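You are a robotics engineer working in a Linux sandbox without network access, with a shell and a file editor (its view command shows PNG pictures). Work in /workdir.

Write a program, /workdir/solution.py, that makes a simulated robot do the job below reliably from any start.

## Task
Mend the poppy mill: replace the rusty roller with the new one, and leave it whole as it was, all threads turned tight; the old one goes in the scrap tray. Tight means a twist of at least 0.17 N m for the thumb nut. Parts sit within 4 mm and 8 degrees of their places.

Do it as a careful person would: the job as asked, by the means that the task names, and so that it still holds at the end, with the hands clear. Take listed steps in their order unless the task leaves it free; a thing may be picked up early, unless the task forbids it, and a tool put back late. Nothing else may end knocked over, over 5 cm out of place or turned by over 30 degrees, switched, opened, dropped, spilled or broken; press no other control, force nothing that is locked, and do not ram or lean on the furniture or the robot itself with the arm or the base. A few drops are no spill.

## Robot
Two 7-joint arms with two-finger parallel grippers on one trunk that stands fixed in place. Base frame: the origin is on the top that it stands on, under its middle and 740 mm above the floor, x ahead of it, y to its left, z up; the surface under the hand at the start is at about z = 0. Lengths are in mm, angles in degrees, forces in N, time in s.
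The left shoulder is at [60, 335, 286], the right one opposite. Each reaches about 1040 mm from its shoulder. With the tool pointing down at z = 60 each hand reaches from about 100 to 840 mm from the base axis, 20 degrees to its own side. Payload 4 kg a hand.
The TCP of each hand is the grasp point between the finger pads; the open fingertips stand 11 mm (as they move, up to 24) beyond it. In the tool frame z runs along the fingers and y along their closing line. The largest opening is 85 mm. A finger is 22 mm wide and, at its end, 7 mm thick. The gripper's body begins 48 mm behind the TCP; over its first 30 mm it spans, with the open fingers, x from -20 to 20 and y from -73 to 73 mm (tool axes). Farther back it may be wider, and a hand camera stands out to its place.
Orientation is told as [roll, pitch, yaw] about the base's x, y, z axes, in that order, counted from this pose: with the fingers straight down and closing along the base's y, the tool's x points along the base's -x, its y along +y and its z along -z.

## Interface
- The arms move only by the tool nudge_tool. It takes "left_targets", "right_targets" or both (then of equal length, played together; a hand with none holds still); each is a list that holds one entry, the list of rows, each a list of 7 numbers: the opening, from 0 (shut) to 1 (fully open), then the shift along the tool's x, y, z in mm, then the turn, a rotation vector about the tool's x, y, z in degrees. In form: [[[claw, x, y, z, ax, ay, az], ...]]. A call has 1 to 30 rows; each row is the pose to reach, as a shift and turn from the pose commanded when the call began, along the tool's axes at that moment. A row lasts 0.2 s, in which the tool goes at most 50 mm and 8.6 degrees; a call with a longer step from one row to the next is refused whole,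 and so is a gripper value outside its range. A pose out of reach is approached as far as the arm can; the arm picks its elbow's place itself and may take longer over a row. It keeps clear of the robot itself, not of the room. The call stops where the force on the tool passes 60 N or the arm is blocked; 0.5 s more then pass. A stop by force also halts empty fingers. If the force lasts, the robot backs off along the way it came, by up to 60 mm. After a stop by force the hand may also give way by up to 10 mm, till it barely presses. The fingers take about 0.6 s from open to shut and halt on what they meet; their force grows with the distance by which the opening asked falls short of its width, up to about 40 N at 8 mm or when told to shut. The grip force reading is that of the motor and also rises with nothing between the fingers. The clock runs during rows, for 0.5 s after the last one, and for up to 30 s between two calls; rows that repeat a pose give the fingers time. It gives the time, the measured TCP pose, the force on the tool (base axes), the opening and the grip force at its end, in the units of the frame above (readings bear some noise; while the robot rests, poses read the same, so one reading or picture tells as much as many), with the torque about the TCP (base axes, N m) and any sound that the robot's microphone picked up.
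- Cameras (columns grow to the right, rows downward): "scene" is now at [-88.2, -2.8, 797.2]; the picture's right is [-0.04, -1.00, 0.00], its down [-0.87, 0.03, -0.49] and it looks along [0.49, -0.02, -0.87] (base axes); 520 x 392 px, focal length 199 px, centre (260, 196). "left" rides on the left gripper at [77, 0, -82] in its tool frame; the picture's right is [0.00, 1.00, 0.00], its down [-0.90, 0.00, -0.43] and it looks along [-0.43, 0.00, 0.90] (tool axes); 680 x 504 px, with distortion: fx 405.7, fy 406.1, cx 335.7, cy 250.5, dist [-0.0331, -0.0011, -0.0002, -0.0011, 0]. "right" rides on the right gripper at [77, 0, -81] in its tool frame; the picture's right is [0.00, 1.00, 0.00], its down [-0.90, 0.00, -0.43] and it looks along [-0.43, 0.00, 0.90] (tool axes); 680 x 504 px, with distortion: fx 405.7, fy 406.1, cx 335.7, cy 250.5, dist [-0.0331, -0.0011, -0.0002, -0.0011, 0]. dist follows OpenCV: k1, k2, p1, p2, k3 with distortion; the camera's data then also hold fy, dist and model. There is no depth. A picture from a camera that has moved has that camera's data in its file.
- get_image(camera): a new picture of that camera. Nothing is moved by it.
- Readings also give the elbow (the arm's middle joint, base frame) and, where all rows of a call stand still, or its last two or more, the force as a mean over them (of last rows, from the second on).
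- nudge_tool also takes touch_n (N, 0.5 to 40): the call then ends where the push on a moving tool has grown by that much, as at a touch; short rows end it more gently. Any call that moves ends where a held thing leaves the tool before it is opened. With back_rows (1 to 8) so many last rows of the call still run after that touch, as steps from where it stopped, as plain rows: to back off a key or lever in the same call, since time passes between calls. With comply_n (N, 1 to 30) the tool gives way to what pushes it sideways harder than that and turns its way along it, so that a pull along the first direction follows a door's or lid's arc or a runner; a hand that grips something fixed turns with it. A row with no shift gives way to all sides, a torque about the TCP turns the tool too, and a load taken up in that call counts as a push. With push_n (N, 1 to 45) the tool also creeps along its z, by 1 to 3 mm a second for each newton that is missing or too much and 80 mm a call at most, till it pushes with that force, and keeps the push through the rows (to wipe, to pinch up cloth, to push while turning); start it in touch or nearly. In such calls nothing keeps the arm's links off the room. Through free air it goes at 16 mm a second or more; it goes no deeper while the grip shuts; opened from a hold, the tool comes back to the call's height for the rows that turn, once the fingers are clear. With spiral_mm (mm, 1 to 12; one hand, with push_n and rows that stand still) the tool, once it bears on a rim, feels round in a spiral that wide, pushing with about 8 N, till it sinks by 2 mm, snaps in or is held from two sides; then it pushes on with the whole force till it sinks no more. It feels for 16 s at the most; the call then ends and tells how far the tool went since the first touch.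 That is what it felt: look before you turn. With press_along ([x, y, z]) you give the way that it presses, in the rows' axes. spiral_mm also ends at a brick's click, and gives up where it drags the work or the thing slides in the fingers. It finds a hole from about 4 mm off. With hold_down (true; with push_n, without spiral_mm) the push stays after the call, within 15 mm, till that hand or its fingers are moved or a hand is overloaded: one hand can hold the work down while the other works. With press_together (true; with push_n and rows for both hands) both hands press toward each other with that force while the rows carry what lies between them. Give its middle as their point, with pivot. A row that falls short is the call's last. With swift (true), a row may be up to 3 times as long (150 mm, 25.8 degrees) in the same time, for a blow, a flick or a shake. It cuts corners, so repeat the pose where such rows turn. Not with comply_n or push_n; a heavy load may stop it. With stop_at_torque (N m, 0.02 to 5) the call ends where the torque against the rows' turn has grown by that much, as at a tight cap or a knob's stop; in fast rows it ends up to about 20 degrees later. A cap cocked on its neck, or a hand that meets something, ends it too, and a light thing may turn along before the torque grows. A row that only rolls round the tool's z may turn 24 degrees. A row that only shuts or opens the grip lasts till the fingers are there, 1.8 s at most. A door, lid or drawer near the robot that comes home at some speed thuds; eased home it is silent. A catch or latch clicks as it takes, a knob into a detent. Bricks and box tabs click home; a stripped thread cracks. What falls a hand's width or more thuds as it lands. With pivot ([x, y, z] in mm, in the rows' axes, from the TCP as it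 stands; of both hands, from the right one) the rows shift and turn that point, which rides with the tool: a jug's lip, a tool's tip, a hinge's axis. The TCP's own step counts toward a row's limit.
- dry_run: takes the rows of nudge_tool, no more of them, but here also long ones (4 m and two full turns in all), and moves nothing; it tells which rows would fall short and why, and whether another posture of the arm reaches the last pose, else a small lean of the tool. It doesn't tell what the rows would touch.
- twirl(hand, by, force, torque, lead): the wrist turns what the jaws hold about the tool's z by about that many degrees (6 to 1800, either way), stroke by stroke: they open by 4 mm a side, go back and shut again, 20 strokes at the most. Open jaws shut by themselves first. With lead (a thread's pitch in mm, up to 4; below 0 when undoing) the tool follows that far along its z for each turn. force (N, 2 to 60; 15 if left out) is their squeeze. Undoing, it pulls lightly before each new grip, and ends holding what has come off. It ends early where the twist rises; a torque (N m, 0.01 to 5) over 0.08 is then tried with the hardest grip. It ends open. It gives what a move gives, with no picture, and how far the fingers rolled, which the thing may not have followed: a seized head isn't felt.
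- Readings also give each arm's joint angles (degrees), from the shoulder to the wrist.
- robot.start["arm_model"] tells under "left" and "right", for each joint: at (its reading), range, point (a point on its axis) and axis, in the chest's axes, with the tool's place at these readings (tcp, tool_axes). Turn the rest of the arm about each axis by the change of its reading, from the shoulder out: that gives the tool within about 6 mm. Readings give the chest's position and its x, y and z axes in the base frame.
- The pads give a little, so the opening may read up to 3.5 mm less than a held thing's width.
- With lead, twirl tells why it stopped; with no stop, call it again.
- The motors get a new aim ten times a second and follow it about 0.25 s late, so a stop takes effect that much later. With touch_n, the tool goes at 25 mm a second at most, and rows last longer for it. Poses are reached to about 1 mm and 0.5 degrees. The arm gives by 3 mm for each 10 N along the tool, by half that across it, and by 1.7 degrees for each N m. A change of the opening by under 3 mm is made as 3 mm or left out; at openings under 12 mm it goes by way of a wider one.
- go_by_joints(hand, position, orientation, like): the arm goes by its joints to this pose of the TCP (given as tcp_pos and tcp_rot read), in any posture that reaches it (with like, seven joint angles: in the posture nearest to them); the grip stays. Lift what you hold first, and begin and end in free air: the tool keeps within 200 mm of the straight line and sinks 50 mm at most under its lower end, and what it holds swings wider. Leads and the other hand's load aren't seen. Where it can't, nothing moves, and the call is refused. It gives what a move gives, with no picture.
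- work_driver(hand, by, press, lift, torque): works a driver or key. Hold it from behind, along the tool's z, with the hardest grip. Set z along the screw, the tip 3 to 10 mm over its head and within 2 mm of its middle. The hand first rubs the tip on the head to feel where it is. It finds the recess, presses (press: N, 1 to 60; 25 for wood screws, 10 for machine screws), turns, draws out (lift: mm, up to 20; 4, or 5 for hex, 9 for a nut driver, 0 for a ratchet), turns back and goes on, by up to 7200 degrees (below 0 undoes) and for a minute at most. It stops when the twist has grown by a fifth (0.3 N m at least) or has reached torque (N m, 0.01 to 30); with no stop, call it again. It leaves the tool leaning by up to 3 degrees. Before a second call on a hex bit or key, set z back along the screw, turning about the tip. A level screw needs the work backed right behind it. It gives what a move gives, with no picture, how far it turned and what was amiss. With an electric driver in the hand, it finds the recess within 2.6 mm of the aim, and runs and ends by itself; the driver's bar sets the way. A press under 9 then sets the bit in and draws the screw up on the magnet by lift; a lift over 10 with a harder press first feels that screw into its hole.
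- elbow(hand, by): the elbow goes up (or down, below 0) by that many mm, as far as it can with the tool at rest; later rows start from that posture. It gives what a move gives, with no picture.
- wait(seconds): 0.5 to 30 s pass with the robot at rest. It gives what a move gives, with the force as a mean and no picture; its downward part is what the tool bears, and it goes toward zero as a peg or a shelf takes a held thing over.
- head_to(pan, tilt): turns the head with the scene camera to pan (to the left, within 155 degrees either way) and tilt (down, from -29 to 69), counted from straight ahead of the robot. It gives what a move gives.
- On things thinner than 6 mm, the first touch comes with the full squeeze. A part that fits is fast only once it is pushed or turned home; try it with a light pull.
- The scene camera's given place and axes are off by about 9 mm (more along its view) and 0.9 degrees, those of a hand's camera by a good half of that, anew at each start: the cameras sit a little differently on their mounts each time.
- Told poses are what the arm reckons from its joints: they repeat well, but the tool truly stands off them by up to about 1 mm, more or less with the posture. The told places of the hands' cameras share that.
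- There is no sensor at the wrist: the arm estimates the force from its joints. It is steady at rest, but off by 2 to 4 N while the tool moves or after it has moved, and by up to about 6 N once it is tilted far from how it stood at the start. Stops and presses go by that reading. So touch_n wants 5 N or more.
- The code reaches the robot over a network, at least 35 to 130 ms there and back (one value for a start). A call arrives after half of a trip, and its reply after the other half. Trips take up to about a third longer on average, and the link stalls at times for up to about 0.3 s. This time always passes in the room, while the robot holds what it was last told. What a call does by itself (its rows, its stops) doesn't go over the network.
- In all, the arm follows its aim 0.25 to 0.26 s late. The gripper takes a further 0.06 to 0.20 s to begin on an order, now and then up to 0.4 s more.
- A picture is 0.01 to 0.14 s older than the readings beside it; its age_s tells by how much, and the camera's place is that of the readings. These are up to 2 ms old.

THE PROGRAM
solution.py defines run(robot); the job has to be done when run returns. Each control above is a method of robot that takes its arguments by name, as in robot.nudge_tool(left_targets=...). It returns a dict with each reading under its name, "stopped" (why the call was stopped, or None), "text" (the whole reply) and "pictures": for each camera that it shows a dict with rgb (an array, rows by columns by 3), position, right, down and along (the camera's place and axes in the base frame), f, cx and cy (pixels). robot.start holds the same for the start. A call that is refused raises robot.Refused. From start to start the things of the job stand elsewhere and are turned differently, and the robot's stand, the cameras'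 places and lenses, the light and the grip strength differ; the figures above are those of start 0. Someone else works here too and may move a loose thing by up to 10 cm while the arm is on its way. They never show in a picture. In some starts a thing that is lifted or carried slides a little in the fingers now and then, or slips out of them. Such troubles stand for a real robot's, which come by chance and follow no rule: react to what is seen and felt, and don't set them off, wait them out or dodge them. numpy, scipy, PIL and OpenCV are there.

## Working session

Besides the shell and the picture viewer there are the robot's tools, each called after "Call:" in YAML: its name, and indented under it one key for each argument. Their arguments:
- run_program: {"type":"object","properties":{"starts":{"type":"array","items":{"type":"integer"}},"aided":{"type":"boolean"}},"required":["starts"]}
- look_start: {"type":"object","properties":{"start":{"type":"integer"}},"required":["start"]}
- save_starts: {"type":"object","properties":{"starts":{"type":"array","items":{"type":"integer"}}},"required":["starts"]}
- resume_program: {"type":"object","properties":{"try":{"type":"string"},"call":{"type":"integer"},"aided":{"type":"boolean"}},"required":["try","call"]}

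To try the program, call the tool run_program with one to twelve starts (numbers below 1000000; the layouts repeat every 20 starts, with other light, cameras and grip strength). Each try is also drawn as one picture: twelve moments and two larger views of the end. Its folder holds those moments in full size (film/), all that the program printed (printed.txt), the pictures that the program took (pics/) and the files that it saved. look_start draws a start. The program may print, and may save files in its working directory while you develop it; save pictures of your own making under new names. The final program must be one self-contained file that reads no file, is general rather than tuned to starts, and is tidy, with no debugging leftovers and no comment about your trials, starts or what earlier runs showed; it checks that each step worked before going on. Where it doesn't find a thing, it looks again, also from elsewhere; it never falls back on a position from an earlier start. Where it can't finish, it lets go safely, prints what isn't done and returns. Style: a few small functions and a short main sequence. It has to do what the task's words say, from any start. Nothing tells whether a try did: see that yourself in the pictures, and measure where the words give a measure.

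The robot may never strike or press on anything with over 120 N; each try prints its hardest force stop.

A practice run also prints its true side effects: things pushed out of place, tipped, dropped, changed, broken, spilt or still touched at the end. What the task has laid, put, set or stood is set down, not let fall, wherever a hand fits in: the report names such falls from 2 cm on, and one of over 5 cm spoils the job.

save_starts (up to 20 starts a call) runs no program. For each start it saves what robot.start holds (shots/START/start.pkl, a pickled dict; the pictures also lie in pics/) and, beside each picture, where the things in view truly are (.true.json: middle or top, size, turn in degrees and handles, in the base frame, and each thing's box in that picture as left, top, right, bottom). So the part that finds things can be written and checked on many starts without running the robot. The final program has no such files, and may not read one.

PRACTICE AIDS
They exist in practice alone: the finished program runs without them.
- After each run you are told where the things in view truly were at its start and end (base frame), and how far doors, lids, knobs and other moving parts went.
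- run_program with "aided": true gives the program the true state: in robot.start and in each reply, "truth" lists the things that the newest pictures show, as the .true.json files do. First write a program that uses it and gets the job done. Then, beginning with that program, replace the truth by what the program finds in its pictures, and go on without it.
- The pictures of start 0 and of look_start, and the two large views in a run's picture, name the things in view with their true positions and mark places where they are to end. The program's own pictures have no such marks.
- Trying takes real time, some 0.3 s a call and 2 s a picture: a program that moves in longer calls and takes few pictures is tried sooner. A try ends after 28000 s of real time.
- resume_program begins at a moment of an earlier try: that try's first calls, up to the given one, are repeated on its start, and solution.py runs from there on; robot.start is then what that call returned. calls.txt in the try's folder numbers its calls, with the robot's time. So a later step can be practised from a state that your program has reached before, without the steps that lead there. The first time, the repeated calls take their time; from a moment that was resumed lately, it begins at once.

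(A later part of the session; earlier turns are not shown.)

View /workdir/pics/m.png

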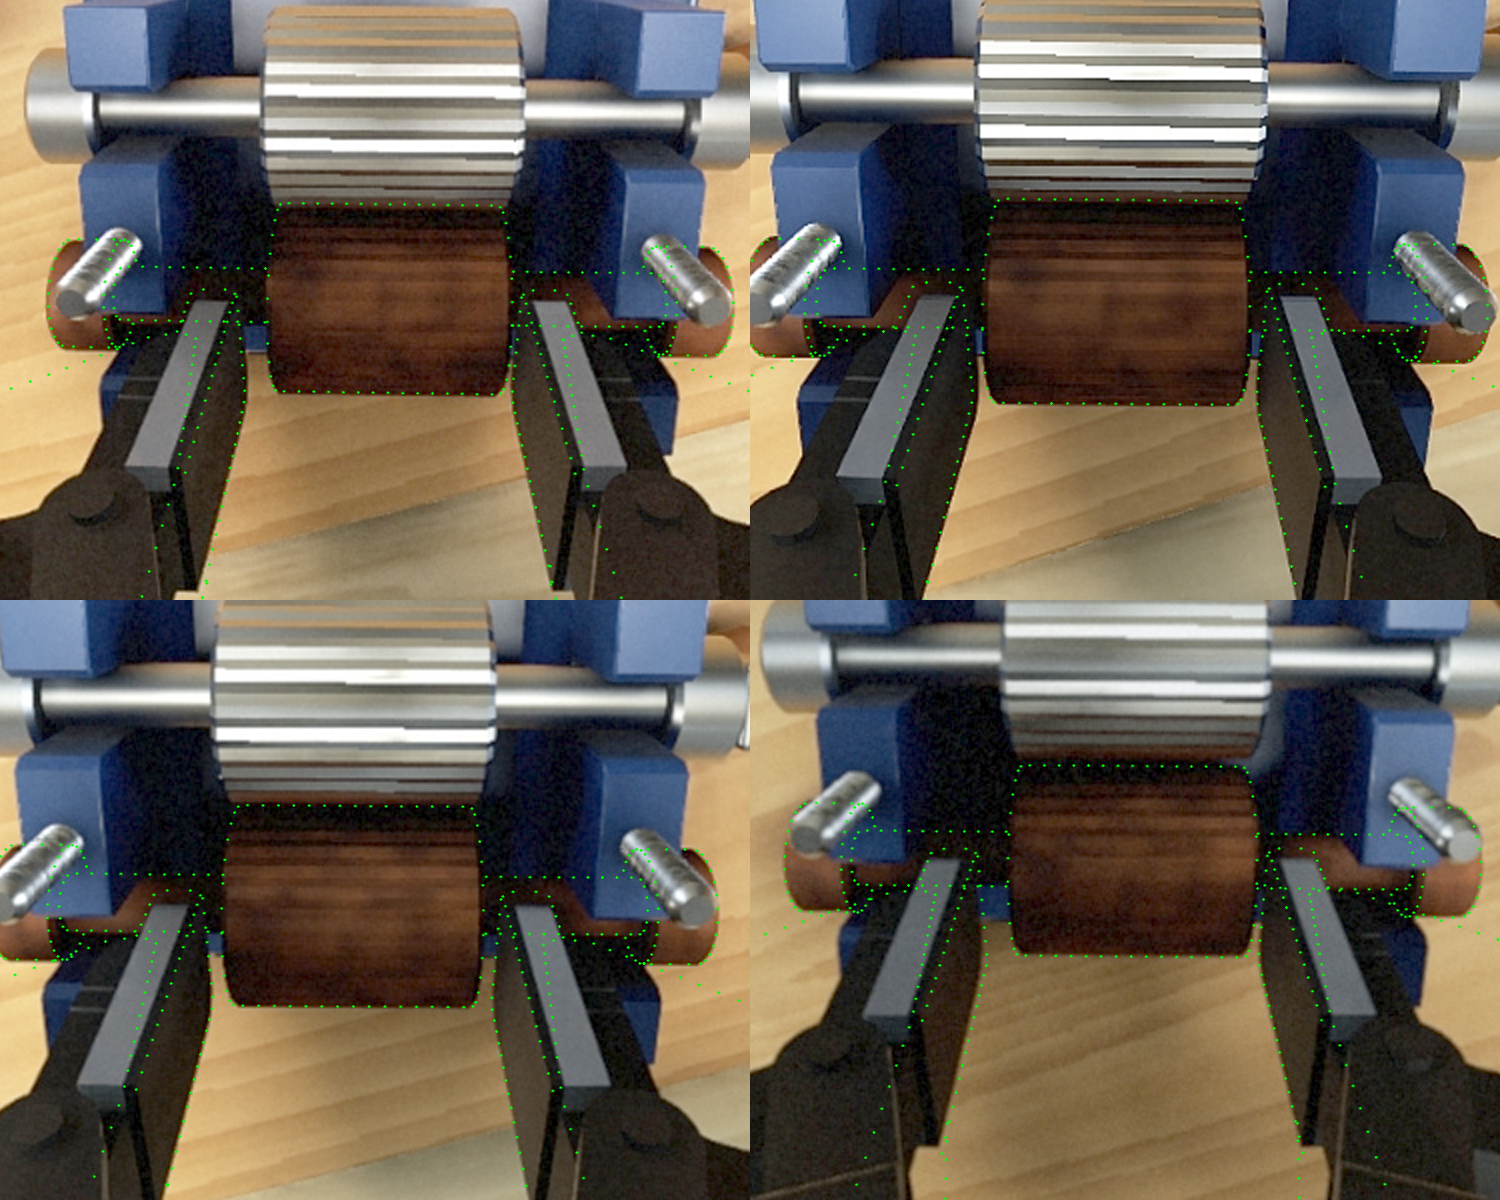

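```bash
cd /workdir && wc -l src/*.py && cat src/e_*.py
```

```text
   81 src/a_head.py
  128 src/b_shape.py
   52 src/c_models.py
  280 src/d_vision.py
  179 src/e_arm.py
  492 src/f_job.py
 1212 total
# ---------------------------------------------------------------- things and arms

WRIST, EYE = (0, 0, 310), (-77, 0, 82)


def askew(shape, hold):
    """Whether a part that is held like this has to be set down and taken anew before it can go to its place."""
    upright, square = tilt_of(hold) < 5, abs(hold[1, 1]) > 0.9
    return not (upright if shape is NUT else square if shape in (STEEL_ROLLER, RUSTY_ROLLER) else upright and square)


class Thing:
    """Something on the table. Its place is counted from what carries it: the mill, an arm or nothing."""

    def __init__(self, name, shape, place, carrier=None, lost=False):
        self.name, self.shape, self.place, self.carrier, self.lost = name, shape, place, carrier, lost
        self.seat = place if carrier else None
        self.grip = shape.grips[0] if shape.grips else None
        self.done = None    # the last step that was finished with it
        self.turns = 0      # by which it is short of being tight
        self.alarms = 0     # how often it has seemed to be gone

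    @property
    def pose(self):
        return self.carrier.pose @ self.place if self.carrier else self.place

    @property
    def askew(self):
        return askew(self.shape, self.place)

    def note(self, pose, carrier):
        self.place, self.carrier = inv(carrier.pose) @ pose if carrier else pose, carrier

    def points(self):
        return apply(self.pose, self.shape.points)


class Arm:
    def __init__(self, robot, name, things):
        self.robot, self.name, self.things = robot, name, things
        self.side = 1 if name == "left" else -1
        self.shoulder = np.array([60, 335 * self.side, 286])
        self.home = frame(320, 570 * self.side, 300, 180 + 40 * self.side)
        self.mount, self.asked, self.partner = np.eye(4), 85, None
        self.aim, self.misses = self.home, []   # where it was sent last, and where it was sent in vain
        self.read(robot.start)

    @property
    def load(self):
        return next((thing for thing in self.things if thing.carrier is self), None)

    def read(self, reply):
        self.pose = frame(*reply[self.name + "_tcp_pos"], *reply[self.name + "_tcp_rot"][::-1])
        self.opening, self.joints = reply[self.name + "_opening"], reply[self.name + "_joint angles"]
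        part = self.load
        if part and (not self.holds(part) or "left the tool" in reply["text"]):
            part.note(part.pose, None)
            part.lost = True
            raise Trouble("it slipped out of the fingers")
        return reply

    def holds(self, part):
        return 0.35 * part.grip.width < self.opening < part.grip.width + 4.5

    def play(self, rows, **options):
        """Run rows of shifts and turns; tell why they stopped early, if they did."""
        rows = [[self.asked / 85, *map(float, row)] for row in rows]
        stopped = self.read(self.robot.nudge_tool(**{self.name + "_targets": [rows]}, **options))["stopped"]
        if stopped and not options:
            raise Trouble(stopped)
        return stopped

    def open_to(self, opening):
        if opening != self.asked:
            self.asked = opening
            self.play([np.zeros(6)])

    def move(self, target, step=45, **options):
        way = np.r_[(inv(self.pose) @ target)[:3, 3], turn_between(self.pose, target)] * (-1, 1, -1, -1, 1, -1)
        count = min(29, 1 + int(max(norm(way[:3]) / step, norm(way[3:]) / 8)))
        stopped = self.play([way * min(1, k / count) for k in range(1, count + 2)], **options)
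        if not options and gap(self.pose, target) > 6:
            raise OutOfReach(f"the {self.name} arm fell short")
        return stopped

    def settle(self, target):
        for _ in range(3):
            if gap(self.pose, target) > 0.6 or norm(turn_between(self.pose, target)) > 0.5:
                self.move(target)

    def roll(self, opening, angle, depth=0.0):
        """Set the fingers, then roll clockwise about them while going that much deeper."""
        self.asked = opening
        self.play(np.linspace(np.zeros(6), (0, 0, depth, 0, 0, angle), 2 + int(abs(angle) / 23.5)))

    def roll_to(self, opening, twist):
        """Roll to this angle from the middle of the wrist's range."""
        last_joint = -self.side * self.joints[6]
        self.roll(opening, last_joint + wrap(self.posture(self.pose)[2] - last_joint) - twist)

    def distance(self, points):
        return norm(points[..., :2] - self.shoulder[:2], axis=-1)

    def bearing(self, point):
        return np.degrees(np.arctan2(point[1] - self.shoulder[1], point[0] - self.shoulder[0]))

    def posture(self, hand):
        """The wrist's distance and bearing from the shoulder, and its roll from the middle of its range."""
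        wrist = apply(hand, WRIST)
        return norm(wrist - self.shoulder), self.bearing(wrist), wrap(yaw_of(hand) - self.bearing(wrist) - 180)

    def strain(self, hand):
        distance, _, twist = self.posture(hand)
        from_trunk = norm(apply(hand, WRIST)[:2])
        misses = sum(norm(turn_between(hand, miss)) < 10 for miss in self.misses)
        return (max(0, 285 - distance, distance - 630, 200 - from_trunk) / 15
                + (twist / 90) ** 2 + (tilt_of(hand) / 45) ** 4 + 2 * misses)

    def swing(self, target):
        """Go by the joints. Rolling swings the elbow out; that is undone first, as the hand would dip on its way."""
        if abs(self.joints[2]) > 50:
            self.roll_to(self.asked, 0)
        _, bearing, twist = self.posture(target)
        like = np.array([-self.side * bearing, 20, 0, 105, 0, 55, -self.side * twist])
        angles = Rotation.from_matrix(target[:3, :3]).as_euler("xyz", degrees=True)
        try:
            self.read(self.robot.go_by_joints(hand=self.name, position=target[:3, 3].tolist(),
                                              orientation=angles.tolist(), like=like.tolist()))
        except self.robot.Refused as refusal:
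            raise OutOfReach(refusal) from None
        if gap(self.pose, target) > 6:
            raise Trouble(f"the {self.name} arm was held up")

    def follow(self, *stations):
        for station in stations:
            if gap(self.pose, station) > 3 or norm(turn_between(self.pose, station)) > 2:
                self.move(station)

    def clear_height(self):
        """The height at which the hand, with its load, passes over everything."""
        top = max(thing.points()[:, 2].max() for thing in self.things if thing is not self.load and not thing.lost)
        return top + max(25, gap(self.pose, self.load.pose) + self.load.shape.depth(self.load.pose) if self.load else 0)

    def travel(self, target, opening=None):
        """Go up, across and down, with the other arm out of the way. A long way leads over the top of everything."""
        self.aim = target
        if target is not self.home:
            self.partner.travel(self.partner.home)
        if norm((target - self.pose)[:2, 3]) > 25 or norm(turn_between(self.pose, target)) > 20:
            height = max(target[2, 3], self.clear_height() + 62)
            start = max(height, self.pose[2, 3])
            self.follow(at_height(self.pose, start), levelled(self.pose, start))
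            if abs(self.bearing(target[:2, 3]) - self.bearing(self.pose[:2, 3])) > 90:
                self.swing(self.viewpoint((target + self.pose)[:2, 3] / 2, 0, 100, height))
            self.swing(levelled(target, height))
            self.follow(at_height(target, height))
        self.follow(at_height(self.pose, max(self.pose[2, 3], target[2, 3])))
        self.open_to(opening or self.asked)
        self.follow(target)

    def viewpoint(self, point, aside=0, beyond=30, height=280):
        way = frame(*self.shoulder[:2], height, self.bearing(point))
        return way @ frame(np.clip(self.distance(point) + beyond, 260, 600), aside, yaw=180)

    def screens(self, sought):
        """The shapes, with their poses, that may block the view of the things sought."""
        return [(GROUND if thing.shape is BOARD else thing.shape, thing.pose) for thing in self.things
                if not (thing in sought or thing.lost or thing.shape is TRAY)]

    def blindness(self, hand, part, pose):
        """The share of a part in this pose that other things would hide from the hand's camera."""
        points, eye = apply(pose, part.shape.points[::8]), apply(hand, EYE)
        return np.any([shape.hides(at, points, eye, 0) for shape, at in self.screens([part])], axis=0).mean()

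    def look(self, sought=()):
        picture = self.robot.get_image(camera=self.name)["pictures"][self.name]
        return Shot(picture, self.mount, self.screens(sought) + [(gripper(self.opening), self.pose)])
```

```bash
cd /workdir && cat src/f_*.py
```

```text
# ---------------------------------------------------------------- finding

def overview(robot):
    """The rough poses of the board and of the tray at its one end, from the head's camera."""
    for pan in (0, -25, 25):
        robot.head_to(pan=pan, tilt=60)
        shot = Shot(robot.get_image(camera="scene")["pictures"]["scene"], np.eye(4))
        tray = search([shot], TRAY, frame(350, 0, BOARD_TOP), (250, 600, 0), 90)
        ends = [tray.pose @ frame(yaw=yaw) @ frame(-250, 0, -BOARD_TOP) for yaw in (0, 180)]
        board = first_best([search([shot], BOARD, guess, (80, 80, 30), 5, LEVEL) for guess in ends])
        if tray.support > TRAY.needed and board.support > BOARD.needed:
            return at_height(board.pose, 0), tray.pose
    raise Impasse("the board and the tray are not in sight")


class Bench:
    """The arms, and what is known of the things on the table."""

    def __init__(self, robot):
        board, tray = overview(robot)
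        self.board, self.tray = Thing("board", BOARD, board, lost=True), Thing("tray", TRAY, tray)
        self.mill = mill = Thing("mill", STAND, raised(board, BOARD_TOP))
        self.hopper = Thing("hopper", HOPPER, frame(z=83), mill)
        self.bridge = Thing("bridge", BRIDGE, frame(z=68), mill)
        self.nuts = [Thing("thumb nut", NUT, frame(side * STUD_X, 0, 103.5), mill) for side in SIDES]
        self.old_roller, self.crank_roller = (
            Thing(name, shape, frame(0, side * 17.5, 62, side * 90, 10), mill)
            for name, shape, side in (("rusty roller", RUSTY_ROLLER, -1), ("crank roller", STEEL_ROLLER, 1)))
        self.new_roller = Thing("new roller", STEEL_ROLLER, board @ frame(-235, 0, 31), lost=True)
        self.things = [self.board, self.tray, mill, self.hopper, self.bridge, *self.nuts,
                       self.old_roller, self.crank_roller, self.new_roller]
        self.fixtures = [Thing("leaflet", LEAFLET, frame(*board[:2, 3])), Thing("mounts", MOUNTS, frame())]
        self.arms = [Arm(robot, name, self.things) for name in ("left", "right")]
        self.main, self.helper = sorted(self.arms, key=lambda arm: gap(arm.home, tray))
        self.main.partner, self.helper.partner = self.helper, self.main

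    def parts_on(self, thing):
        return [part for part in self.things if part.carrier is thing]

    def arm_for(self, point, usual):
        """The arm that can best look at a point."""
        return min(self.arms, key=lambda arm: max(abs(arm.distance(point) - 385), 165) + 10 * (arm is not usual))


def check(bench, arm, thing, reach=10, lift=0):
    """Correct a thing's pose from where the hand is now; the thing counts as lost if it is not there."""
    parts = bench.parts_on(thing)
    fit = search([arm.look([thing, *parts])], thing.shape.carrying(parts), thing.pose, (reach, reach, lift), 6)
    needed = thing.shape.needed * 0.9 ** min(1 + thing.alarms, 4)
    thing.lost = fit.support < needed or norm((fit.pose - thing.pose)[:2, 3]) > reach + 3
    if thing.lost:
        thing.alarms += 1
        bench.mill.lost |= thing.carrier is bench.mill
        raise Trouble(f"the {thing.name} is not where it was")
    thing.note(fit.pose, thing.carrier)


def check_hold(bench, arm, part):
    """See whether the held part has slid down between the fingers."""
    before = part.pose
    check(bench, arm, part, 0, 24)
    part.note(at_height(before, part.pose[2, 3]) if gap(before, part.pose) > 2.5 else before, arm)


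def close_ups(bench, arm, part, pose):
    """Shots from both sides of a part in this pose."""
    def cost(view):
        return awkwardness(bench, arm, part, view, arm.asked) + 6 * arm.blindness(view, part, pose)

    spot, shots = apply(pose, part.shape.middle), []
    arm = bench.arm_for(spot, arm)
    height = max(arm.clear_height(), spot[2] + 80) + 35
    for side in SIDES:
        views = [arm.viewpoint(spot, side * 80, beyond, height) for beyond in (30, -40)]
        with suppress(OutOfReach):
            arm.travel(min(views, key=cost))
            shots.append(arm.look([part]))
    return shots


def look_round(bench, arm, thing, spot):
    """The best fit for the thing near a spot. A part may lie any way, so that is settled by close-ups."""
    def as_expected():
        poses = [] if thing.seat is None else [bench.mill.pose @ thing.seat]
        poses += [thing.pose] if thing.shape in (BRIDGE, HOPPER) else []
        return [search(shots, shape, pose, (12, 12, 0), 10) for pose in poses]

    sought = [thing, *bench.parts_on(thing)]
    shape, freedom = thing.shape.carrying(sought[1:]), FLAT if thing.shape is NUT else ASLANT
    arm = bench.arm_for(spot, arm)
    arm.travel(arm.viewpoint(spot, 120 if arm.load else 0))
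    shots, mill_top = [arm.look(sought)], raised(bench.mill.pose, 92 if bench.bridge.carrier else 74)
    fits = {BOARD_TOP: lying(shots, shape, frame(*spot[:2], BOARD_TOP, yaw_of(thing.pose)), (170, 170, 0), freedom)}
    if shape.grips and fits[BOARD_TOP].support < 0.78:
        fits[mill_top[2, 3]] = lying(shots, shape, mill_top, (56, 56, 0), freedom)
    best = first_best([*as_expected(), first_best(fits.values())], 0.1)
    if not shape.grips or best.support < 0.8 * shape.needed:
        return best
    shots += close_ups(bench, arm, thing, best.pose)
    pairs = [refits(shots, shape, fit.pose, floor) for floor, fit in fits.items() if fit.support > 0.7 * best.support]
    return first_best(as_expected() + [flat for flat, _ in pairs] + [leaning for _, leaning in pairs], 0.1)


def find(bench, arm, thing):
    """Look for a thing where it was last, then in other places over the board."""
    last, support, pose = thing.pose[:3, 3], thing.shape.needed, None
    others = apply(bench.board.pose, [(x, y, 0) for x in (-340, -115, 115, 340) for y in (-130, 20, 150)])
    for spot in [last, *sorted(others, key=lambda point: norm(point - last))]:
        with suppress(OutOfReach):
            fit = look_round(bench, arm, thing, spot)
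            if fit.support > support:
                support, pose = fit.support, fit.pose if thing.shape.grips else levelled(fit.pose, BOARD_TOP)
        if support > thing.shape.needed + 0.1:
            break
    if pose is None:
        if thing.shape is not NUT or not bench.bridge.carrier:
            raise Impasse(f"the {thing.name} is not to be found")
        pose = bench.mill.pose @ ON_ROLLERS     # the one place that is still to be looked at
    seated = thing.seat is not None and gap(pose, bench.mill.pose @ thing.seat) < 9 and tilt_of(pose) < 20
    thing.note(pose, bench.mill if seated else None)
    thing.lost = False


def calibrate(bench, arm):
    """Learn how the hand's camera sits on its mount, from views of the whole mill from several sides."""
    mill, parts = bench.mill, bench.parts_on(bench.mill)
    find(bench, arm, mill)
    shape, shots = STAND.carrying(parts), []
    over = frame(*mill.pose[:2, 3], 235, arm.bearing(mill.pose[:2, 3]) + 180)
    for view in (frame(0, 110, 40), frame(0, -110, 40), frame(yaw=-90), frame(yaw=90)):
        with suppress(OutOfReach):
            arm.travel(over @ view)
            shots.append(arm.look([mill, *parts]))
    fits = [search([shot], shape, mill.pose, (24, 24, 12), 3, LEVEL) for shot in shots]
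    for _ in range(4):
        fits = [fit for fit in fits if fit.support > shape.needed]
        if len(fits) < 3:
            raise Trouble(f"the {arm.name} camera does not show the mill clearly")
        arm.mount, mill.place = solve_mount(fits)
        for shot in shots:
            shot.camera = shot.told @ arm.mount
        fits = [Fit([shot], shape, mill.pose, ASLANT) for shot in shots]


def survey(bench):
    calibrate(bench, bench.helper)
    find(bench, bench.helper, bench.new_roller)
    calibrate(bench, bench.main)
    find(bench, bench.main, bench.tray)
    bench.board.place = search([bench.main.look()], BOARD, bench.board.pose, (40, 40, 0), 3).pose
    bench.board.lost = False


def spot_rust(bench, arm):
    """See which of the two rollers in the open mill is the rusty one."""
    arm.travel(arm.viewpoint(bench.mill.pose[:3, 3]))
    shot, old, crank = arm.look(), bench.old_roller, bench.crank_roller

    def rustiness(seat):
        points = apply(bench.mill.pose @ seat, grid((8, 16, 0), 2))
        return shot.colour_score("rust", points, 0) - shot.colour_score("grey", points, 0)

    crank.seat, old.seat = crank.place, old.place = sorted((crank.seat, old.seat), key=rustiness)


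# ---------------------------------------------------------------- choosing

def clearances(bench, part, hand, opening):
    """How far a hand in this pose stays from each of the other things."""
    points = apply(hand, np.vstack([gripper(opening).points, HAND_BODY.points])[::2])
    others = [thing for thing in bench.things + bench.fixtures if thing is not part]
    return [thing.shape.distance(thing.pose, points).min() for thing in others]


def awkwardness(bench, arm, part, hand, opening):
    """How hard this hand pose is on the arm, and how close it comes to other things."""
    rooms = clearances(bench, part, hand, opening)
    return arm.strain(hand) + sum(max(0, 8 - room) / 4 + 2 * max(0, -room) for room in rooms)


def slant(part, pose):
    """How far a part that is let go in this pose is from being upright. Short of its side it would only fall back."""
    return tilt_of(pose) if tilt_of(pose) < (95 if part.shape is BRIDGE else 110) else 330 - tilt_of(pose)


def approaches(part):
    """The grips that can take the part, with the hand's poses. A fallen nut is taken across its head or its ends."""
    shape, pose = part.shape, part.pose
    fallen = shape is NUT and tilt_of(pose) > 20
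    base = frame(*pose[:3, 3], np.degrees(np.arctan2(pose[1, 2], pose[0, 2]))) if fallen else pose
    floor = pose[2, 3] - shape.depth(pose) + 1.5
    for yaw, grip in product(shape.yaws, shape.grips):
        hand = base @ frame(yaw=yaw) @ grip.hand
        if not (fallen and 0.2 < abs(hand[:3, 1] @ pose[:3, 2]) < 0.95 or part.carrier and askew(shape, grip.hand)):
            yield grip, at_height(hand, max(hand[2, 3], floor + gripper(grip.width).depth(hand)))


def best_grip(bench, arm, part):
    """The least cost of taking the part with this arm, with the grip and the part's pose in the hand.

    A fallen part is best taken with the hand leaning one way, so that leaning the other way sets it upright.
    """
    options = []
    for grip, hand in approaches(part):
        hold = inv(hand) @ part.pose
        cost = awkwardness(bench, arm, part, hand, grip.opening) + askew(part.shape, hold)
        if not part.carrier:
            cost += 6 * arm.blindness(hand, part, part.pose) ** 2
        if tilt_of(part.pose) > 20:
            cost += min((tilt_of(lean) / 45) ** 4 + slant(part, lean @ hold) / 12 for lean in part.shape.leans)
        else:
            cost += tilt_of(hold) / 4 + 3 * askew(part.shape, hold)
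            if part.shape in (BRIDGE, HOPPER):
                cost += arm.strain(bench.mill.pose @ part.seat @ inv(hold))
        options.append((cost, grip, hold))
    return min(options, key=lambda option: option[0])


def best_place(bench, arm, part, pose):
    """Of the poses that are as good as this one for the held part, the one that suits the arm best."""
    def cost(goal):
        hand = goal @ inv(part.place)
        tilt = slant(part, goal if part.askew else inv(pose) @ hand)
        return tilt / 3 + awkwardness(bench, arm, part, hand, part.grip.opening)

    shape = part.shape
    yaws, leans = (NUT.yaws, shape.leans) if part.askew else (shape.yaws, tilted((0, -15, 15)))
    goals = [pose @ frame(yaw=yaw) @ lean @ attitude(part.place) for yaw, lean in product(yaws, leans)
             if part.askew or not askew(shape, lean)]
    return min((at_height(goal, BOARD_TOP + shape.depth(goal)) if part.askew else goal for goal in goals), key=cost)


def free_spot(bench, arm, part):
    """A place on the board for the held part: in easy reach, with room for the hand, and near the tray."""
    local, board = grid((350, 110, 0), 10), bench.board.pose
    outline = circle(part.shape.radius + 20, 0) if part.askew else part.shape.points
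    spots, outline = apply(board, local)[:, :2], outline[:, :2] @ board[:2, :2].T
    rooms = [600 - arm.distance(spots)] + [each.distance(spots) - (340 if part.askew else 280) for each in bench.arms]
    for thing in bench.things:
        points = thing.points()
        points = points[points[:, 2] > BOARD_TOP + 3]
        if thing is not part and len(points) > 3:
            sides = ConvexHull(points[:, :2], qhull_options="QJ").equations.T
            gaps = spots @ sides[:2] + sides[2] + (outline @ sides[:2]).min(axis=0)
            rooms.append(gaps.max(axis=1) - 15 - 0.45 * (points[:, 2].max() - BOARD_TOP))
    best = np.argmax(np.min(rooms, axis=0, initial=15) - norm(spots - bench.tray.pose[:2, 3], axis=1) / 30)
    return best_place(bench, arm, part, board @ frame(*local[best, :2], BOARD_TOP + part.shape.depth(board)))


# ---------------------------------------------------------------- threads

STROKE = 230


def wind_up(bench, arm, nut, way):
    """Roll the open hand back for a stroke, and centre it on the nut with the fingertips clear of the bridge."""
    arm.roll_to(nut.grip.opening, way * STROKE / 2)
    arm.move(frame(*nut.pose[:2, 3], (bench.mill.pose @ nut.seat @ nut.grip.hand)[2, 3] + 4.5, yaw_of(arm.pose)))


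def unscrew(bench, arm, nut):
    """Turn the nut back, stroke by stroke, until it follows a light pull."""
    for _ in range(16):
        wind_up(bench, arm, nut, -1)
        start = arm.pose[2, 3]
        arm.roll(0, -STROKE, -LEAD * STROKE / 360)
        if not arm.holds(nut):
            raise missed(nut, "the fingers missed it")
        turned = arm.pose[2, 3]
        arm.move(raised(arm.pose, 4))
        if arm.pose[2, 3] > turned + 1.4:
            nut.place = at_height(nut.place, nut.seat[2, 3] + THREAD + arm.pose[2, 3] - start)
            return
        nut.turns += STROKE / 360
    raise Trouble("it does not come off its thread")


def screw_down(bench, arm, nut):
    """Run the nut most of the way down with a grip too light to strip it, then tighten it by feel."""
    reach_round(bench, arm, nut)
    while nut.turns > 1:
        wind_up(bench, arm, nut, 1)
        arm.roll(nut.grip.width - 3, STROKE, LEAD * STROKE / 360 + 0.6)
        nut.turns -= STROKE / 360
    for _ in range(5):
        wind_up(bench, arm, nut, 0.7)
        reply = arm.read(arm.robot.twirl(hand=arm.name, by=720, force=20, torque=0.4, lead=LEAD))
        if "torque asked for" in reply["text"]:
            nut.turns, nut.place = 0, at_height(nut.place, nut.seat[2, 3])
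            return
    raise Trouble("it does not get tight")


# ---------------------------------------------------------------- handling

def missed(part, reason):
    """A Trouble after which the part has to be looked for again."""
    part.lost = True
    return Trouble(reason)


def reach_round(bench, arm, part):
    """Bring the open fingers down on both sides of the part, looking on the way. Returns its pose in the hand."""
    def hand(back):
        return part.pose @ inv(hold) @ frame(z=back)

    _, part.grip, hold = best_grip(bench, arm, part)
    back = next((back for back in (30, 60, 90)
                 if part.carrier or min(clearances(bench, part, hand(back), part.grip.opening)) > 3), 120)
    arm.travel(hand(back + 20), part.grip.opening)
    if part.carrier:
        check(bench, arm, part.carrier)
    check(bench, arm, part)
    arm.settle(hand(back))
    short = (inv(hand(0)) @ arm.pose)[2, 3] + 0.5 if arm.move(hand(0), step=5, touch_n=10) else 0
    if short > (7 if part.shape is NUT else 4.5):
        raise missed(part, "the fingers met something on the way down")
    check(bench, arm, part, 3)
    arm.settle(hand(short))
    hold[::2, 3] = (inv(arm.pose) @ part.pose)[::2, 3]
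    return hold


def pick(bench, arm, part):
    hold, part.done = reach_round(bench, arm, part), None
    if part.shape is NUT and part.carrier:
        unscrew(bench, arm, part)
        hold = frame(z=(part.pose - arm.pose)[2, 3])
    arm.open_to(0)
    start = arm.pose
    if not arm.holds(part) or arm.move(raised(start, 28), step=4, touch_n=15) or not arm.holds(part):
        if arm.holds(part):
            arm.move(start, step=3, touch_n=8)
        raise missed(part, "it did not come up with the hand")
    part.note(arm.pose @ hold, arm)


def lower(arm, part, goal):
    """Lower the held part toward the goal until it touches; tell how far above the goal that was."""
    hand = goal @ inv(part.place)
    arm.settle(raised(hand, 28))
    arm.move(raised(hand, -7), step=1.7, touch_n=6)
    return (part.pose - goal)[2, 3]


def let_go(arm, part, carrier=None):
    part.note(part.pose, carrier)
    arm.open_to(part.grip.opening)
    arm.move(arm.pose @ frame(z=50))


def set_down(bench, arm, part, goal):
    """A touch that comes early is tried once more: the part may have slid down, or something may lie there."""
    arm.travel(raised(goal @ inv(part.place), 28))
    if lower(arm, part, goal) > 4:
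        arm.move(raised(arm.pose, 30))
        with suppress(Trouble):
            check_hold(bench, arm, part)
        if lower(arm, part, goal) > 14:
            arm.move(raised(arm.pose, 30))
            for thing in bench.things:
                thing.lost |= not thing.carrier and thing is not bench.board and gap(thing.pose, goal) < 200
            raise Trouble("something is in the way")
    part.note(goal, arm)
    part.lost = part.askew
    let_go(arm, part)
    if not part.lost:
        check(bench, arm, part, 20)


def park(bench, arm, part):
    set_down(bench, arm, part, free_spot(bench, arm, part))


def scrap(bench, arm, part):
    tray = bench.tray
    middle = tray.pose @ frame(z=TRAY_FLOOR + part.shape.depth(tray.pose), yaw=90)
    place = inv(tray.pose) @ best_place(bench, arm, part, middle)
    arm.travel(raised(tray.pose @ place @ inv(part.place), 80))
    check(bench, arm, tray)
    set_down(bench, arm, part, tray.pose @ place)
    bench.new_roller.seat = part.seat


def insert(bench, arm, part):
    """Put the held part into its seat on the mill, feeling for the way in if it rests too high."""
    mill, seat = bench.mill, raised(part.seat, THREAD if part.shape is NUT else 0)
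    if part.shape not in (BRIDGE, HOPPER):
        seat = inv(mill.pose) @ best_place(bench, arm, part, mill.pose @ seat)
    arm.travel(raised(mill.pose @ seat @ inv(part.place), 55))
    check_hold(bench, arm, part)
    check(bench, arm, mill, 4)
    goal = mill.pose @ seat
    if lower(arm, part, goal) > 2:
        arm.play(np.zeros((3, 6)), push_n=8, spiral_mm=4)
    if (part.pose - goal)[2, 3] > 3:
        arm.move(raised(arm.pose, 30))
        raise missed(part, "it does not go into its seat")
    let_go(arm, part, mill)


def install(bench, arm, part):
    insert(bench, arm, part)
    if part.shape is NUT:
        screw_down(bench, arm, part)
        let_go(arm, part, bench.mill)
    check(bench, arm, bench.mill)
    check(bench, arm, part)
    if gap(part.place, part.seat) > 3.5:
        raise Trouble("it does not sit in its place")
    part.place = part.seat


# ---------------------------------------------------------------- the job

def trapped(bench, part):
    return part.shape is NUT and gap(part.pose, bench.mill.pose @ ON_ROLLERS) < 16


def to_do(bench):
    """The steps that are left. A nut that has dropped through the bridge is fetched once the mill is open."""
    covers = [bench.hopper, *bench.nuts, bench.bridge]
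    steps = [(scrap, bench.old_roller)] + [(install, part) for part in [bench.new_roller, *reversed(covers)]]
    if bench.old_roller.done is not scrap or any(trapped(bench, nut) for nut in bench.nuts):
        steps = [(park, part) for part in sorted(covers, key=lambda part: trapped(bench, part))] + steps
    return [(deliver, part) for deliver, part in steps if part.done is not deliver]


def take_step(bench):
    """Find what has gone astray, pick the next part up with the handier arm, and deliver it."""
    arm = next((arm for arm in bench.arms if arm.load), bench.main)
    for thing in bench.things:
        if thing.lost and thing is not arm.load:
            find(bench, arm, thing)
    deliver, part = to_do(bench)[0]
    if trapped(bench, part):
        find(bench, arm, part)
    if deliver is scrap and part.carrier is bench.mill:
        spot_rust(bench, arm)
    if not arm.load:
        arm = min(bench.arms, key=lambda arm: best_grip(bench, arm, part)[0] + 3 * (arm is bench.helper))
        pick(bench, arm, part)
    if arm.load is not part or part.lost or part.askew:
        deliver, part = park, arm.load
    deliver(bench, arm, part)
    part.done, arm.misses, arm.partner.misses = deliver, [], []


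def mend(robot, bench):
    tries = Counter()
    while steps := to_do(bench):
        deliver, part = step = steps[0]
        tries[step] += 1
        if tries[step] > 12:
            raise Impasse(f"too many mishaps with the {part.name}")
        try:
            if bench.board.lost:
                survey(bench)
            take_step(bench)
        except (Trouble, robot.Refused) as trouble:
            print(f"On the way to {deliver.__name__} the {part.name}: {trouble}")
            for arm in bench.arms:
                arm.misses.append(arm.aim)
                if not arm.load:
                    arm.open_to(max(arm.asked, part.grip.opening))


def withdraw(bench):
    """Set down whatever is still held, and take the hands away."""
    for arm in sorted(bench.arms, key=lambda arm: not arm.load):
        try:
            if arm.load:
                part, goal = arm.load, free_spot(bench, arm, arm.load)
                arm.travel(raised(goal @ inv(part.place), 28))
                lower(arm, part, goal)
                let_go(arm, part)
            arm.travel(arm.home)
        except (Trouble, arm.robot.Refused) as trouble:
            print(f"The {arm.name} arm could not withdraw: {trouble}")


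def run(robot):
    bench = None
    try:
        bench = Bench(robot)
        mend(robot, bench)
        print("The mill is mended, and the rusty roller is in the scrap tray.")
    except (Trouble, Impasse, robot.Refused) as trouble:
        undone = [f"{deliver.__name__} the {part.name}" for deliver, part in to_do(bench)] if bench else ["all of it"]
        print(f"Stopped: {trouble}. Not done: {', '.join(undone)}.")
    if bench:
        withdraw(bench)
```

```bash
cd /workdir && cat src/a_*.py src/b_*.py src/c_*.py
```

```text
"""Mend the poppy mill: take it apart, swap the rusty roller for the new one, and build it up again.

Things are found by fitting solid models to the edges in the hand cameras' pictures.
A pose is a 4 x 4 matrix in the base frame (mm). A hand's z points back along its fingers and
its y along their closing line; a part's z points up and its x along its length.
"""
from collections import Counter, namedtuple
from contextlib import suppress
from dataclasses import dataclass, replace
from functools import cache
from itertools import product

import cv2
import numpy as np
from numpy.linalg import inv, norm
from scipy.optimize import least_squares
from scipy.spatial import ConvexHull
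from scipy.spatial.transform import Rotation


class Trouble(Exception):
    """A step did not work."""


class OutOfReach(Trouble):
    """An arm did not get where it was sent."""


class Impasse(Exception):
    """Trying again would not help."""


# ---------------------------------------------------------------- poses

def frame(x=0.0, y=0.0, z=0.0, yaw=0.0, pitch=0.0, roll=0.0):
    pose = np.eye(4)
    pose[:3, :3] = Rotation.from_euler("xyz", [roll, pitch, yaw], degrees=True).as_matrix()
    pose[:3, 3] = x, y, z
    return pose


def apply(pose, points):
    return np.asarray(points) @ pose[:3, :3].T + pose[:3, 3]


def yaw_of(pose):
    return np.degrees(np.arctan2(pose[1, 0] - pose[0, 1], pose[0, 0] + pose[1, 1]))


def tilt_of(pose):
    return np.degrees(np.arccos(np.clip(pose[2, 2], -1, 1)))


def wrap(angle, period=360):
    return (angle + period / 2) % period - period / 2


def raised(pose, by):
    return frame(z=by) @ pose


def at_height(pose, z):
    return raised(pose, z - pose[2, 3])


def levelled(pose, z):
    return frame(*pose[:2, 3], z, yaw_of(pose))


def attitude(pose):
    return frame(*-pose[:3, 3]) @ pose


def gap(a, b):
    return norm(a[:3, 3] - b[:3, 3])


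def turn_between(a, b):
    return Rotation.from_matrix(a[:3, :3].T @ b[:3, :3]).as_rotvec(degrees=True)


# ---------------------------------------------------------------- models

Grip = namedtuple("Grip", "hand width opening")


def box(length, width, low, high, x=0.0, y=0.0):
    return np.array([(x + i * length / 2, y + j * width / 2, z)
                     for z in (low, high) for i, j in ((1, 1), (-1, 1), (-1, -1), (1, -1))])


def oblong(length, width, z):
    return box(length, width, z, z)[:4]


def circle(radius, z, x=0.0):
    angles = np.linspace(0, 2 * np.pi, 28 if radius > 8 else 14, endpoint=False)
    return np.c_[x + radius * np.cos(angles), radius * np.sin(angles), np.full(len(angles), z)]


def drum(radius, low, high, x=0.0):
    return np.vstack([circle(radius, low, x), circle(radius, high, x)])


def lying_drum(radius, start, end):
    return drum(radius, start, end)[:, (0, 2, 1)]


def tilted(pitches, rolls=()):
    return [frame(pitch=pitch) for pitch in pitches] + [frame(roll=roll) for roll in rolls]


def toppled(pitches, rolls=()):
    return [(frame(yaw=heading) @ pose, 45) for pose in tilted(pitches, rolls) for heading in (0, 90, 180, 270)]


def pinches(place, leans, back, width, opening):
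    """Grips that close along the y of a place on a part, with the TCP that far back from it."""
    return [Grip(place @ lean @ frame(z=back), width, opening) for lean in tilted(leans)]


def edge_samples(a, b, face, other_face):
    """Rows of point, direction and the normals of the two faces that meet in the edge a-b."""
    count = int(np.clip(norm(b - a) / 2.5, 1, 40))
    return [(a + (b - a) * (k + 0.5) / count, (b - a) / norm(b - a), face, other_face) for k in range(count)]


@dataclass(eq=False)
class Shape:
    """Convex solids, with what it takes to see them and to hold them."""
    solids: list
    holes: tuple = ()                   # their outlines
    colour: str = ""
    spots: tuple = ()                   # points that show this colour
    underside: tuple = ()               # another colour and its points, for views from below those spots
    needed: float = 0.45                # the share of its outline that has to be seen
    rests: tuple = ((frame(), 90),)     # the ways in which it can lie, each with a turn to either side
    yaws: tuple = (0, 180)              # the turns that leave it looking the same
    grips: tuple = ()
    leans: tuple = ()                   # the ways in which the hand may lean to set it right

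    def __post_init__(self):
        self.planes, rows = [], []
        for hull in map(ConvexHull, self.solids):
            self.planes.append(np.unique(hull.equations.round(5), axis=0))
            faces = hull.equations[:, :3]
            for i, neighbours in enumerate(hull.neighbors):
                for j in neighbours[(neighbours > i) & (faces[neighbours] @ faces[i] < 0.999)]:
                    ends = hull.points[np.intersect1d(hull.simplices[i], hull.simplices[j])]
                    rows += edge_samples(*ends, faces[i], faces[j])
        for hole in self.holes:
            for a, b in zip(hole, np.roll(hole, 1, axis=0)):
                rows += edge_samples(a, b, (0, 0, 1), (0, 0, -1))
        self.points, self.directions, self.face, self.other_face = np.array(rows, float).transpose(1, 0, 2)
        self.radius = norm(self.points[:, :2], axis=1).max()
        self.middle = (self.points.min(axis=0) + self.points.max(axis=0)) / 2

    def moved(self, pose, change):
        """The pose after a change that is told about the shape's middle, but in the base's axes."""
        middle = frame(*apply(pose, self.middle))
        return middle @ change @ inv(middle) @ pose

    def depth(self, pose):
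        """How far it reaches below its origin."""
        return max(0, -(self.points @ pose[2, :3]).min())

    def distance(self, pose, points):
        """Roughly how far each point lies outside the shape."""
        points = apply(inv(pose), points)
        return np.min([(points @ planes[:, :3].T + planes[:, 3]).max(axis=1) for planes in self.planes], axis=0)

    def hides(self, pose, points, eye, margin):
        points, eye = apply(inv(pose), points), apply(inv(pose), eye)
        hidden = np.zeros(len(points), bool)
        for planes in self.planes:
            slope = planes[:, :3] @ (eye - points).T + 1e-9
            cut = (margin - planes[:, :3] @ points.T - planes[:, 3:]) / slope
            hidden |= np.where(slope < 0, cut, 0).max(axis=0) < np.where(slope > 0, cut, 1).min(axis=0)
        return hidden

    def outline(self, pose, eye):
        """The edge points, with their directions, that show from the eye."""
        sight = apply(inv(pose), eye) - self.points
        one, other = (sight * self.face).sum(axis=1) > 0, (sight * self.other_face).sum(axis=1) > 0
        sharp = (self.face * self.other_face).sum(axis=1) < 0.85
        shown = np.flatnonzero(np.where(sharp, one | other, one ^ other))
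        shown = shown[~self.hides(pose, apply(pose, self.points[shown]), eye, -0.2)]
        return self.points[shown], self.directions[shown]

    def patch(self, pose, eye):
        """A colour that it shows to the eye, and some points of that colour."""
        from_below = self.underside and apply(inv(pose), eye)[2] < self.spots[:, 2].mean()
        colour, spots = self.underside if from_below else (self.colour, self.spots)
        return colour, apply(pose, np.reshape(spots, (-1, 3)))

    def carrying(self, parts):
        return replace(self, solids=self.solids + [apply(p.place, solid) for p in parts for solid in p.shape.solids],
                       holes=[*self.holes, *(apply(p.place, hole) for p in parts for hole in p.shape.holes)])


@cache
def gripper(opening):
    half = opening / 2
    tip = 32 - np.sqrt(57.2 ** 2 - (half - 5) ** 2)
    pad = box(22, 7, tip, tip + 40, y=half + 3.5)
    link = np.vstack([box(22, 6, tip + 12, tip + 13, y=half + 7), box(34, 42, tip + 45, 60, y=half + 20)])
    return Shape([solid * (1, side, 1) for solid in (pad, link) for side in SIDES])


SIDES = (1, -1)
BOARD_TOP, TRAY_FLOOR, STUD_X = 14, 4, 41
LEAD, THREAD = 1.0, 6.0
ON_ROLLERS = frame(z=85)

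BOARD = Shape([box(820, 330, 0, BOARD_TOP)] + [box(12, 26, BOARD_TOP, 34, x) for x in (-194, -276)], needed=0.5)
TRAY = Shape([box(159.5, 89.5, 20, 22)],
             colour="grey", spots=np.vstack([oblong(130, 60, 15), oblong(50, 60, 15)]), needed=0.7)
STAND = Shape([box(140.5, 110.3, 0, 11)]
              + [box(12, width, 11, 81.5, side * STUD_X, y) for side in SIDES
                 for width, y in ((12.7, -29.6), (24.5, 0), (12.7, 29.6))]
              + [drum(3, 81, 103, side * STUD_X) for side in SIDES],
              colour="blue", spots=np.vstack([oblong(128, 98, 12), oblong(128, 70, 12), oblong(60, 98, 12)]),
              needed=0.42)
BRIDGE = Shape([box(100, 56, 14, 24)] + [box(10, 9.5, 0, 14, x, y) for x, y, _ in oblong(2 * STUD_X, 35.5, 0)],
               holes=[oblong(40, 32, z) for z in (14, 24)]
               + [circle(3.6, z, side * STUD_X) for z in (14, 24) for side in SIDES],
               colour="warm", spots=np.vstack([oblong(80, 40, 19), oblong(50, 44, 19)]), needed=0.55,
               rests=[(frame(), 90), (frame(pitch=180), 90), *toppled((25, 78, 90), (30, 66))],
               grips=pinches(frame(z=19), [*range(-30, 31, 15), *range(120, 241, 15)], 13, 56, 72)
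               + [grip for side in SIDES for grip in (
                   *pinches(frame(side * 30, 0, 19, pitch=side * 90), range(-45, 46, 15), 13, 56, 72),  # near an end
                   *pinches(frame(0, side * 22, 19, roll=-side * 90), (-30, 0, 30), 13, 10, 28),        # by its edge
                   *pinches(frame(side * 35, 0, 19, 90), (0, 180), 13, 30, 44))],                       # by its hole
               leans=tilted(range(-45, 61, 15), (-60, -45, 45, 60)))
NUT = Shape([drum(12.3, -5, 5.5), drum(6.5, -11.5, -5)], holes=[circle(3, 5.5), circle(3, -11.5)],
            colour="brass", spots=oblong(12, 12, 0), needed=0.5,
            rests=[(frame(), 0), (frame(pitch=180), 0), *toppled((90, 48))], yaws=range(0, 360, 30),
            grips=pinches(frame(), range(-30, 46, 15), 15, 24.5, 38), leans=tilted(range(-30, 46, 15)))
HOPPER = Shape([box(104, 58, 76, 87), np.vstack([oblong(46, 38, 33), oblong(103, 57, 76)]),
                box(46, 38, 9, 33), box(39, 31, 0, 9)], holes=[oblong(98, 52, 87)],
               colour="blue", spots=box(101, 55, 80, 86), underside=("cream", box(40, 30, 15, 55)), needed=0.52,
               rests=[(frame(), 90), (frame(pitch=180), 90), *toppled((66, 95), (83, 60))],
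               grips=pinches(frame(z=83), range(-45, 46, 15), 0, 58, 85)                             # by its collar
               + [Grip(frame(0, 19, 33, 90, lean) @ frame(x=12), 58, 85) for lean in (45, 60, 90)]   # by its neck
               + pinches(frame(z=10), (135, 150), 0, 58, 85),                                        # by its spout
               leans=tilted(range(-45, 61, 15)))
STEEL_ROLLER = Shape([lying_drum(16.9, -19.8, 19.8), lying_drum(4.9, -49, 49),
                      lying_drum(9.8, 49, 58.7), lying_drum(9.8, -58.7, -49)],
                     colour="grey", spots=[(0, y, 0) for y in (-54, -35, -12, -4, 4, 12, 35, 54)], needed=0.4,
                     rests=[(frame(), 90), *toppled((), (30, 60))],
                     grips=pinches(frame(), (0, -15, 15), 33, 40, 46)
                     + pinches(frame(yaw=90), range(-45, 46, 15), 15, 34, 54),
                     leans=tilted(range(-30, 46, 15)))
RUSTY_ROLLER = replace(STEEL_ROLLER, colour="rust")
GROUND = Shape([box(820, 330, -100, BOARD_TOP - 1.2), box(3000, 3000, -100, -1.2)])
MOUNTS = Shape([box(3000, 3000, -100, 0), drum(50, 0, 800, -110)]       # the table, the head's pole, the arms' feet
               + [drum(60, 0, 350, 60) + (0, side * 335, 0) for side in SIDES])
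LEAFLET = Shape([np.vstack([box(200, 600, 0, 1, 275), box(1, 600, 0, 270, 365)])])
HAND_BODY = Shape([box(60, 100, 55, 110), box(60, 50, 66, 110, -78), box(80, 80, 110, 200), box(110, 110, 200, 300)])
```

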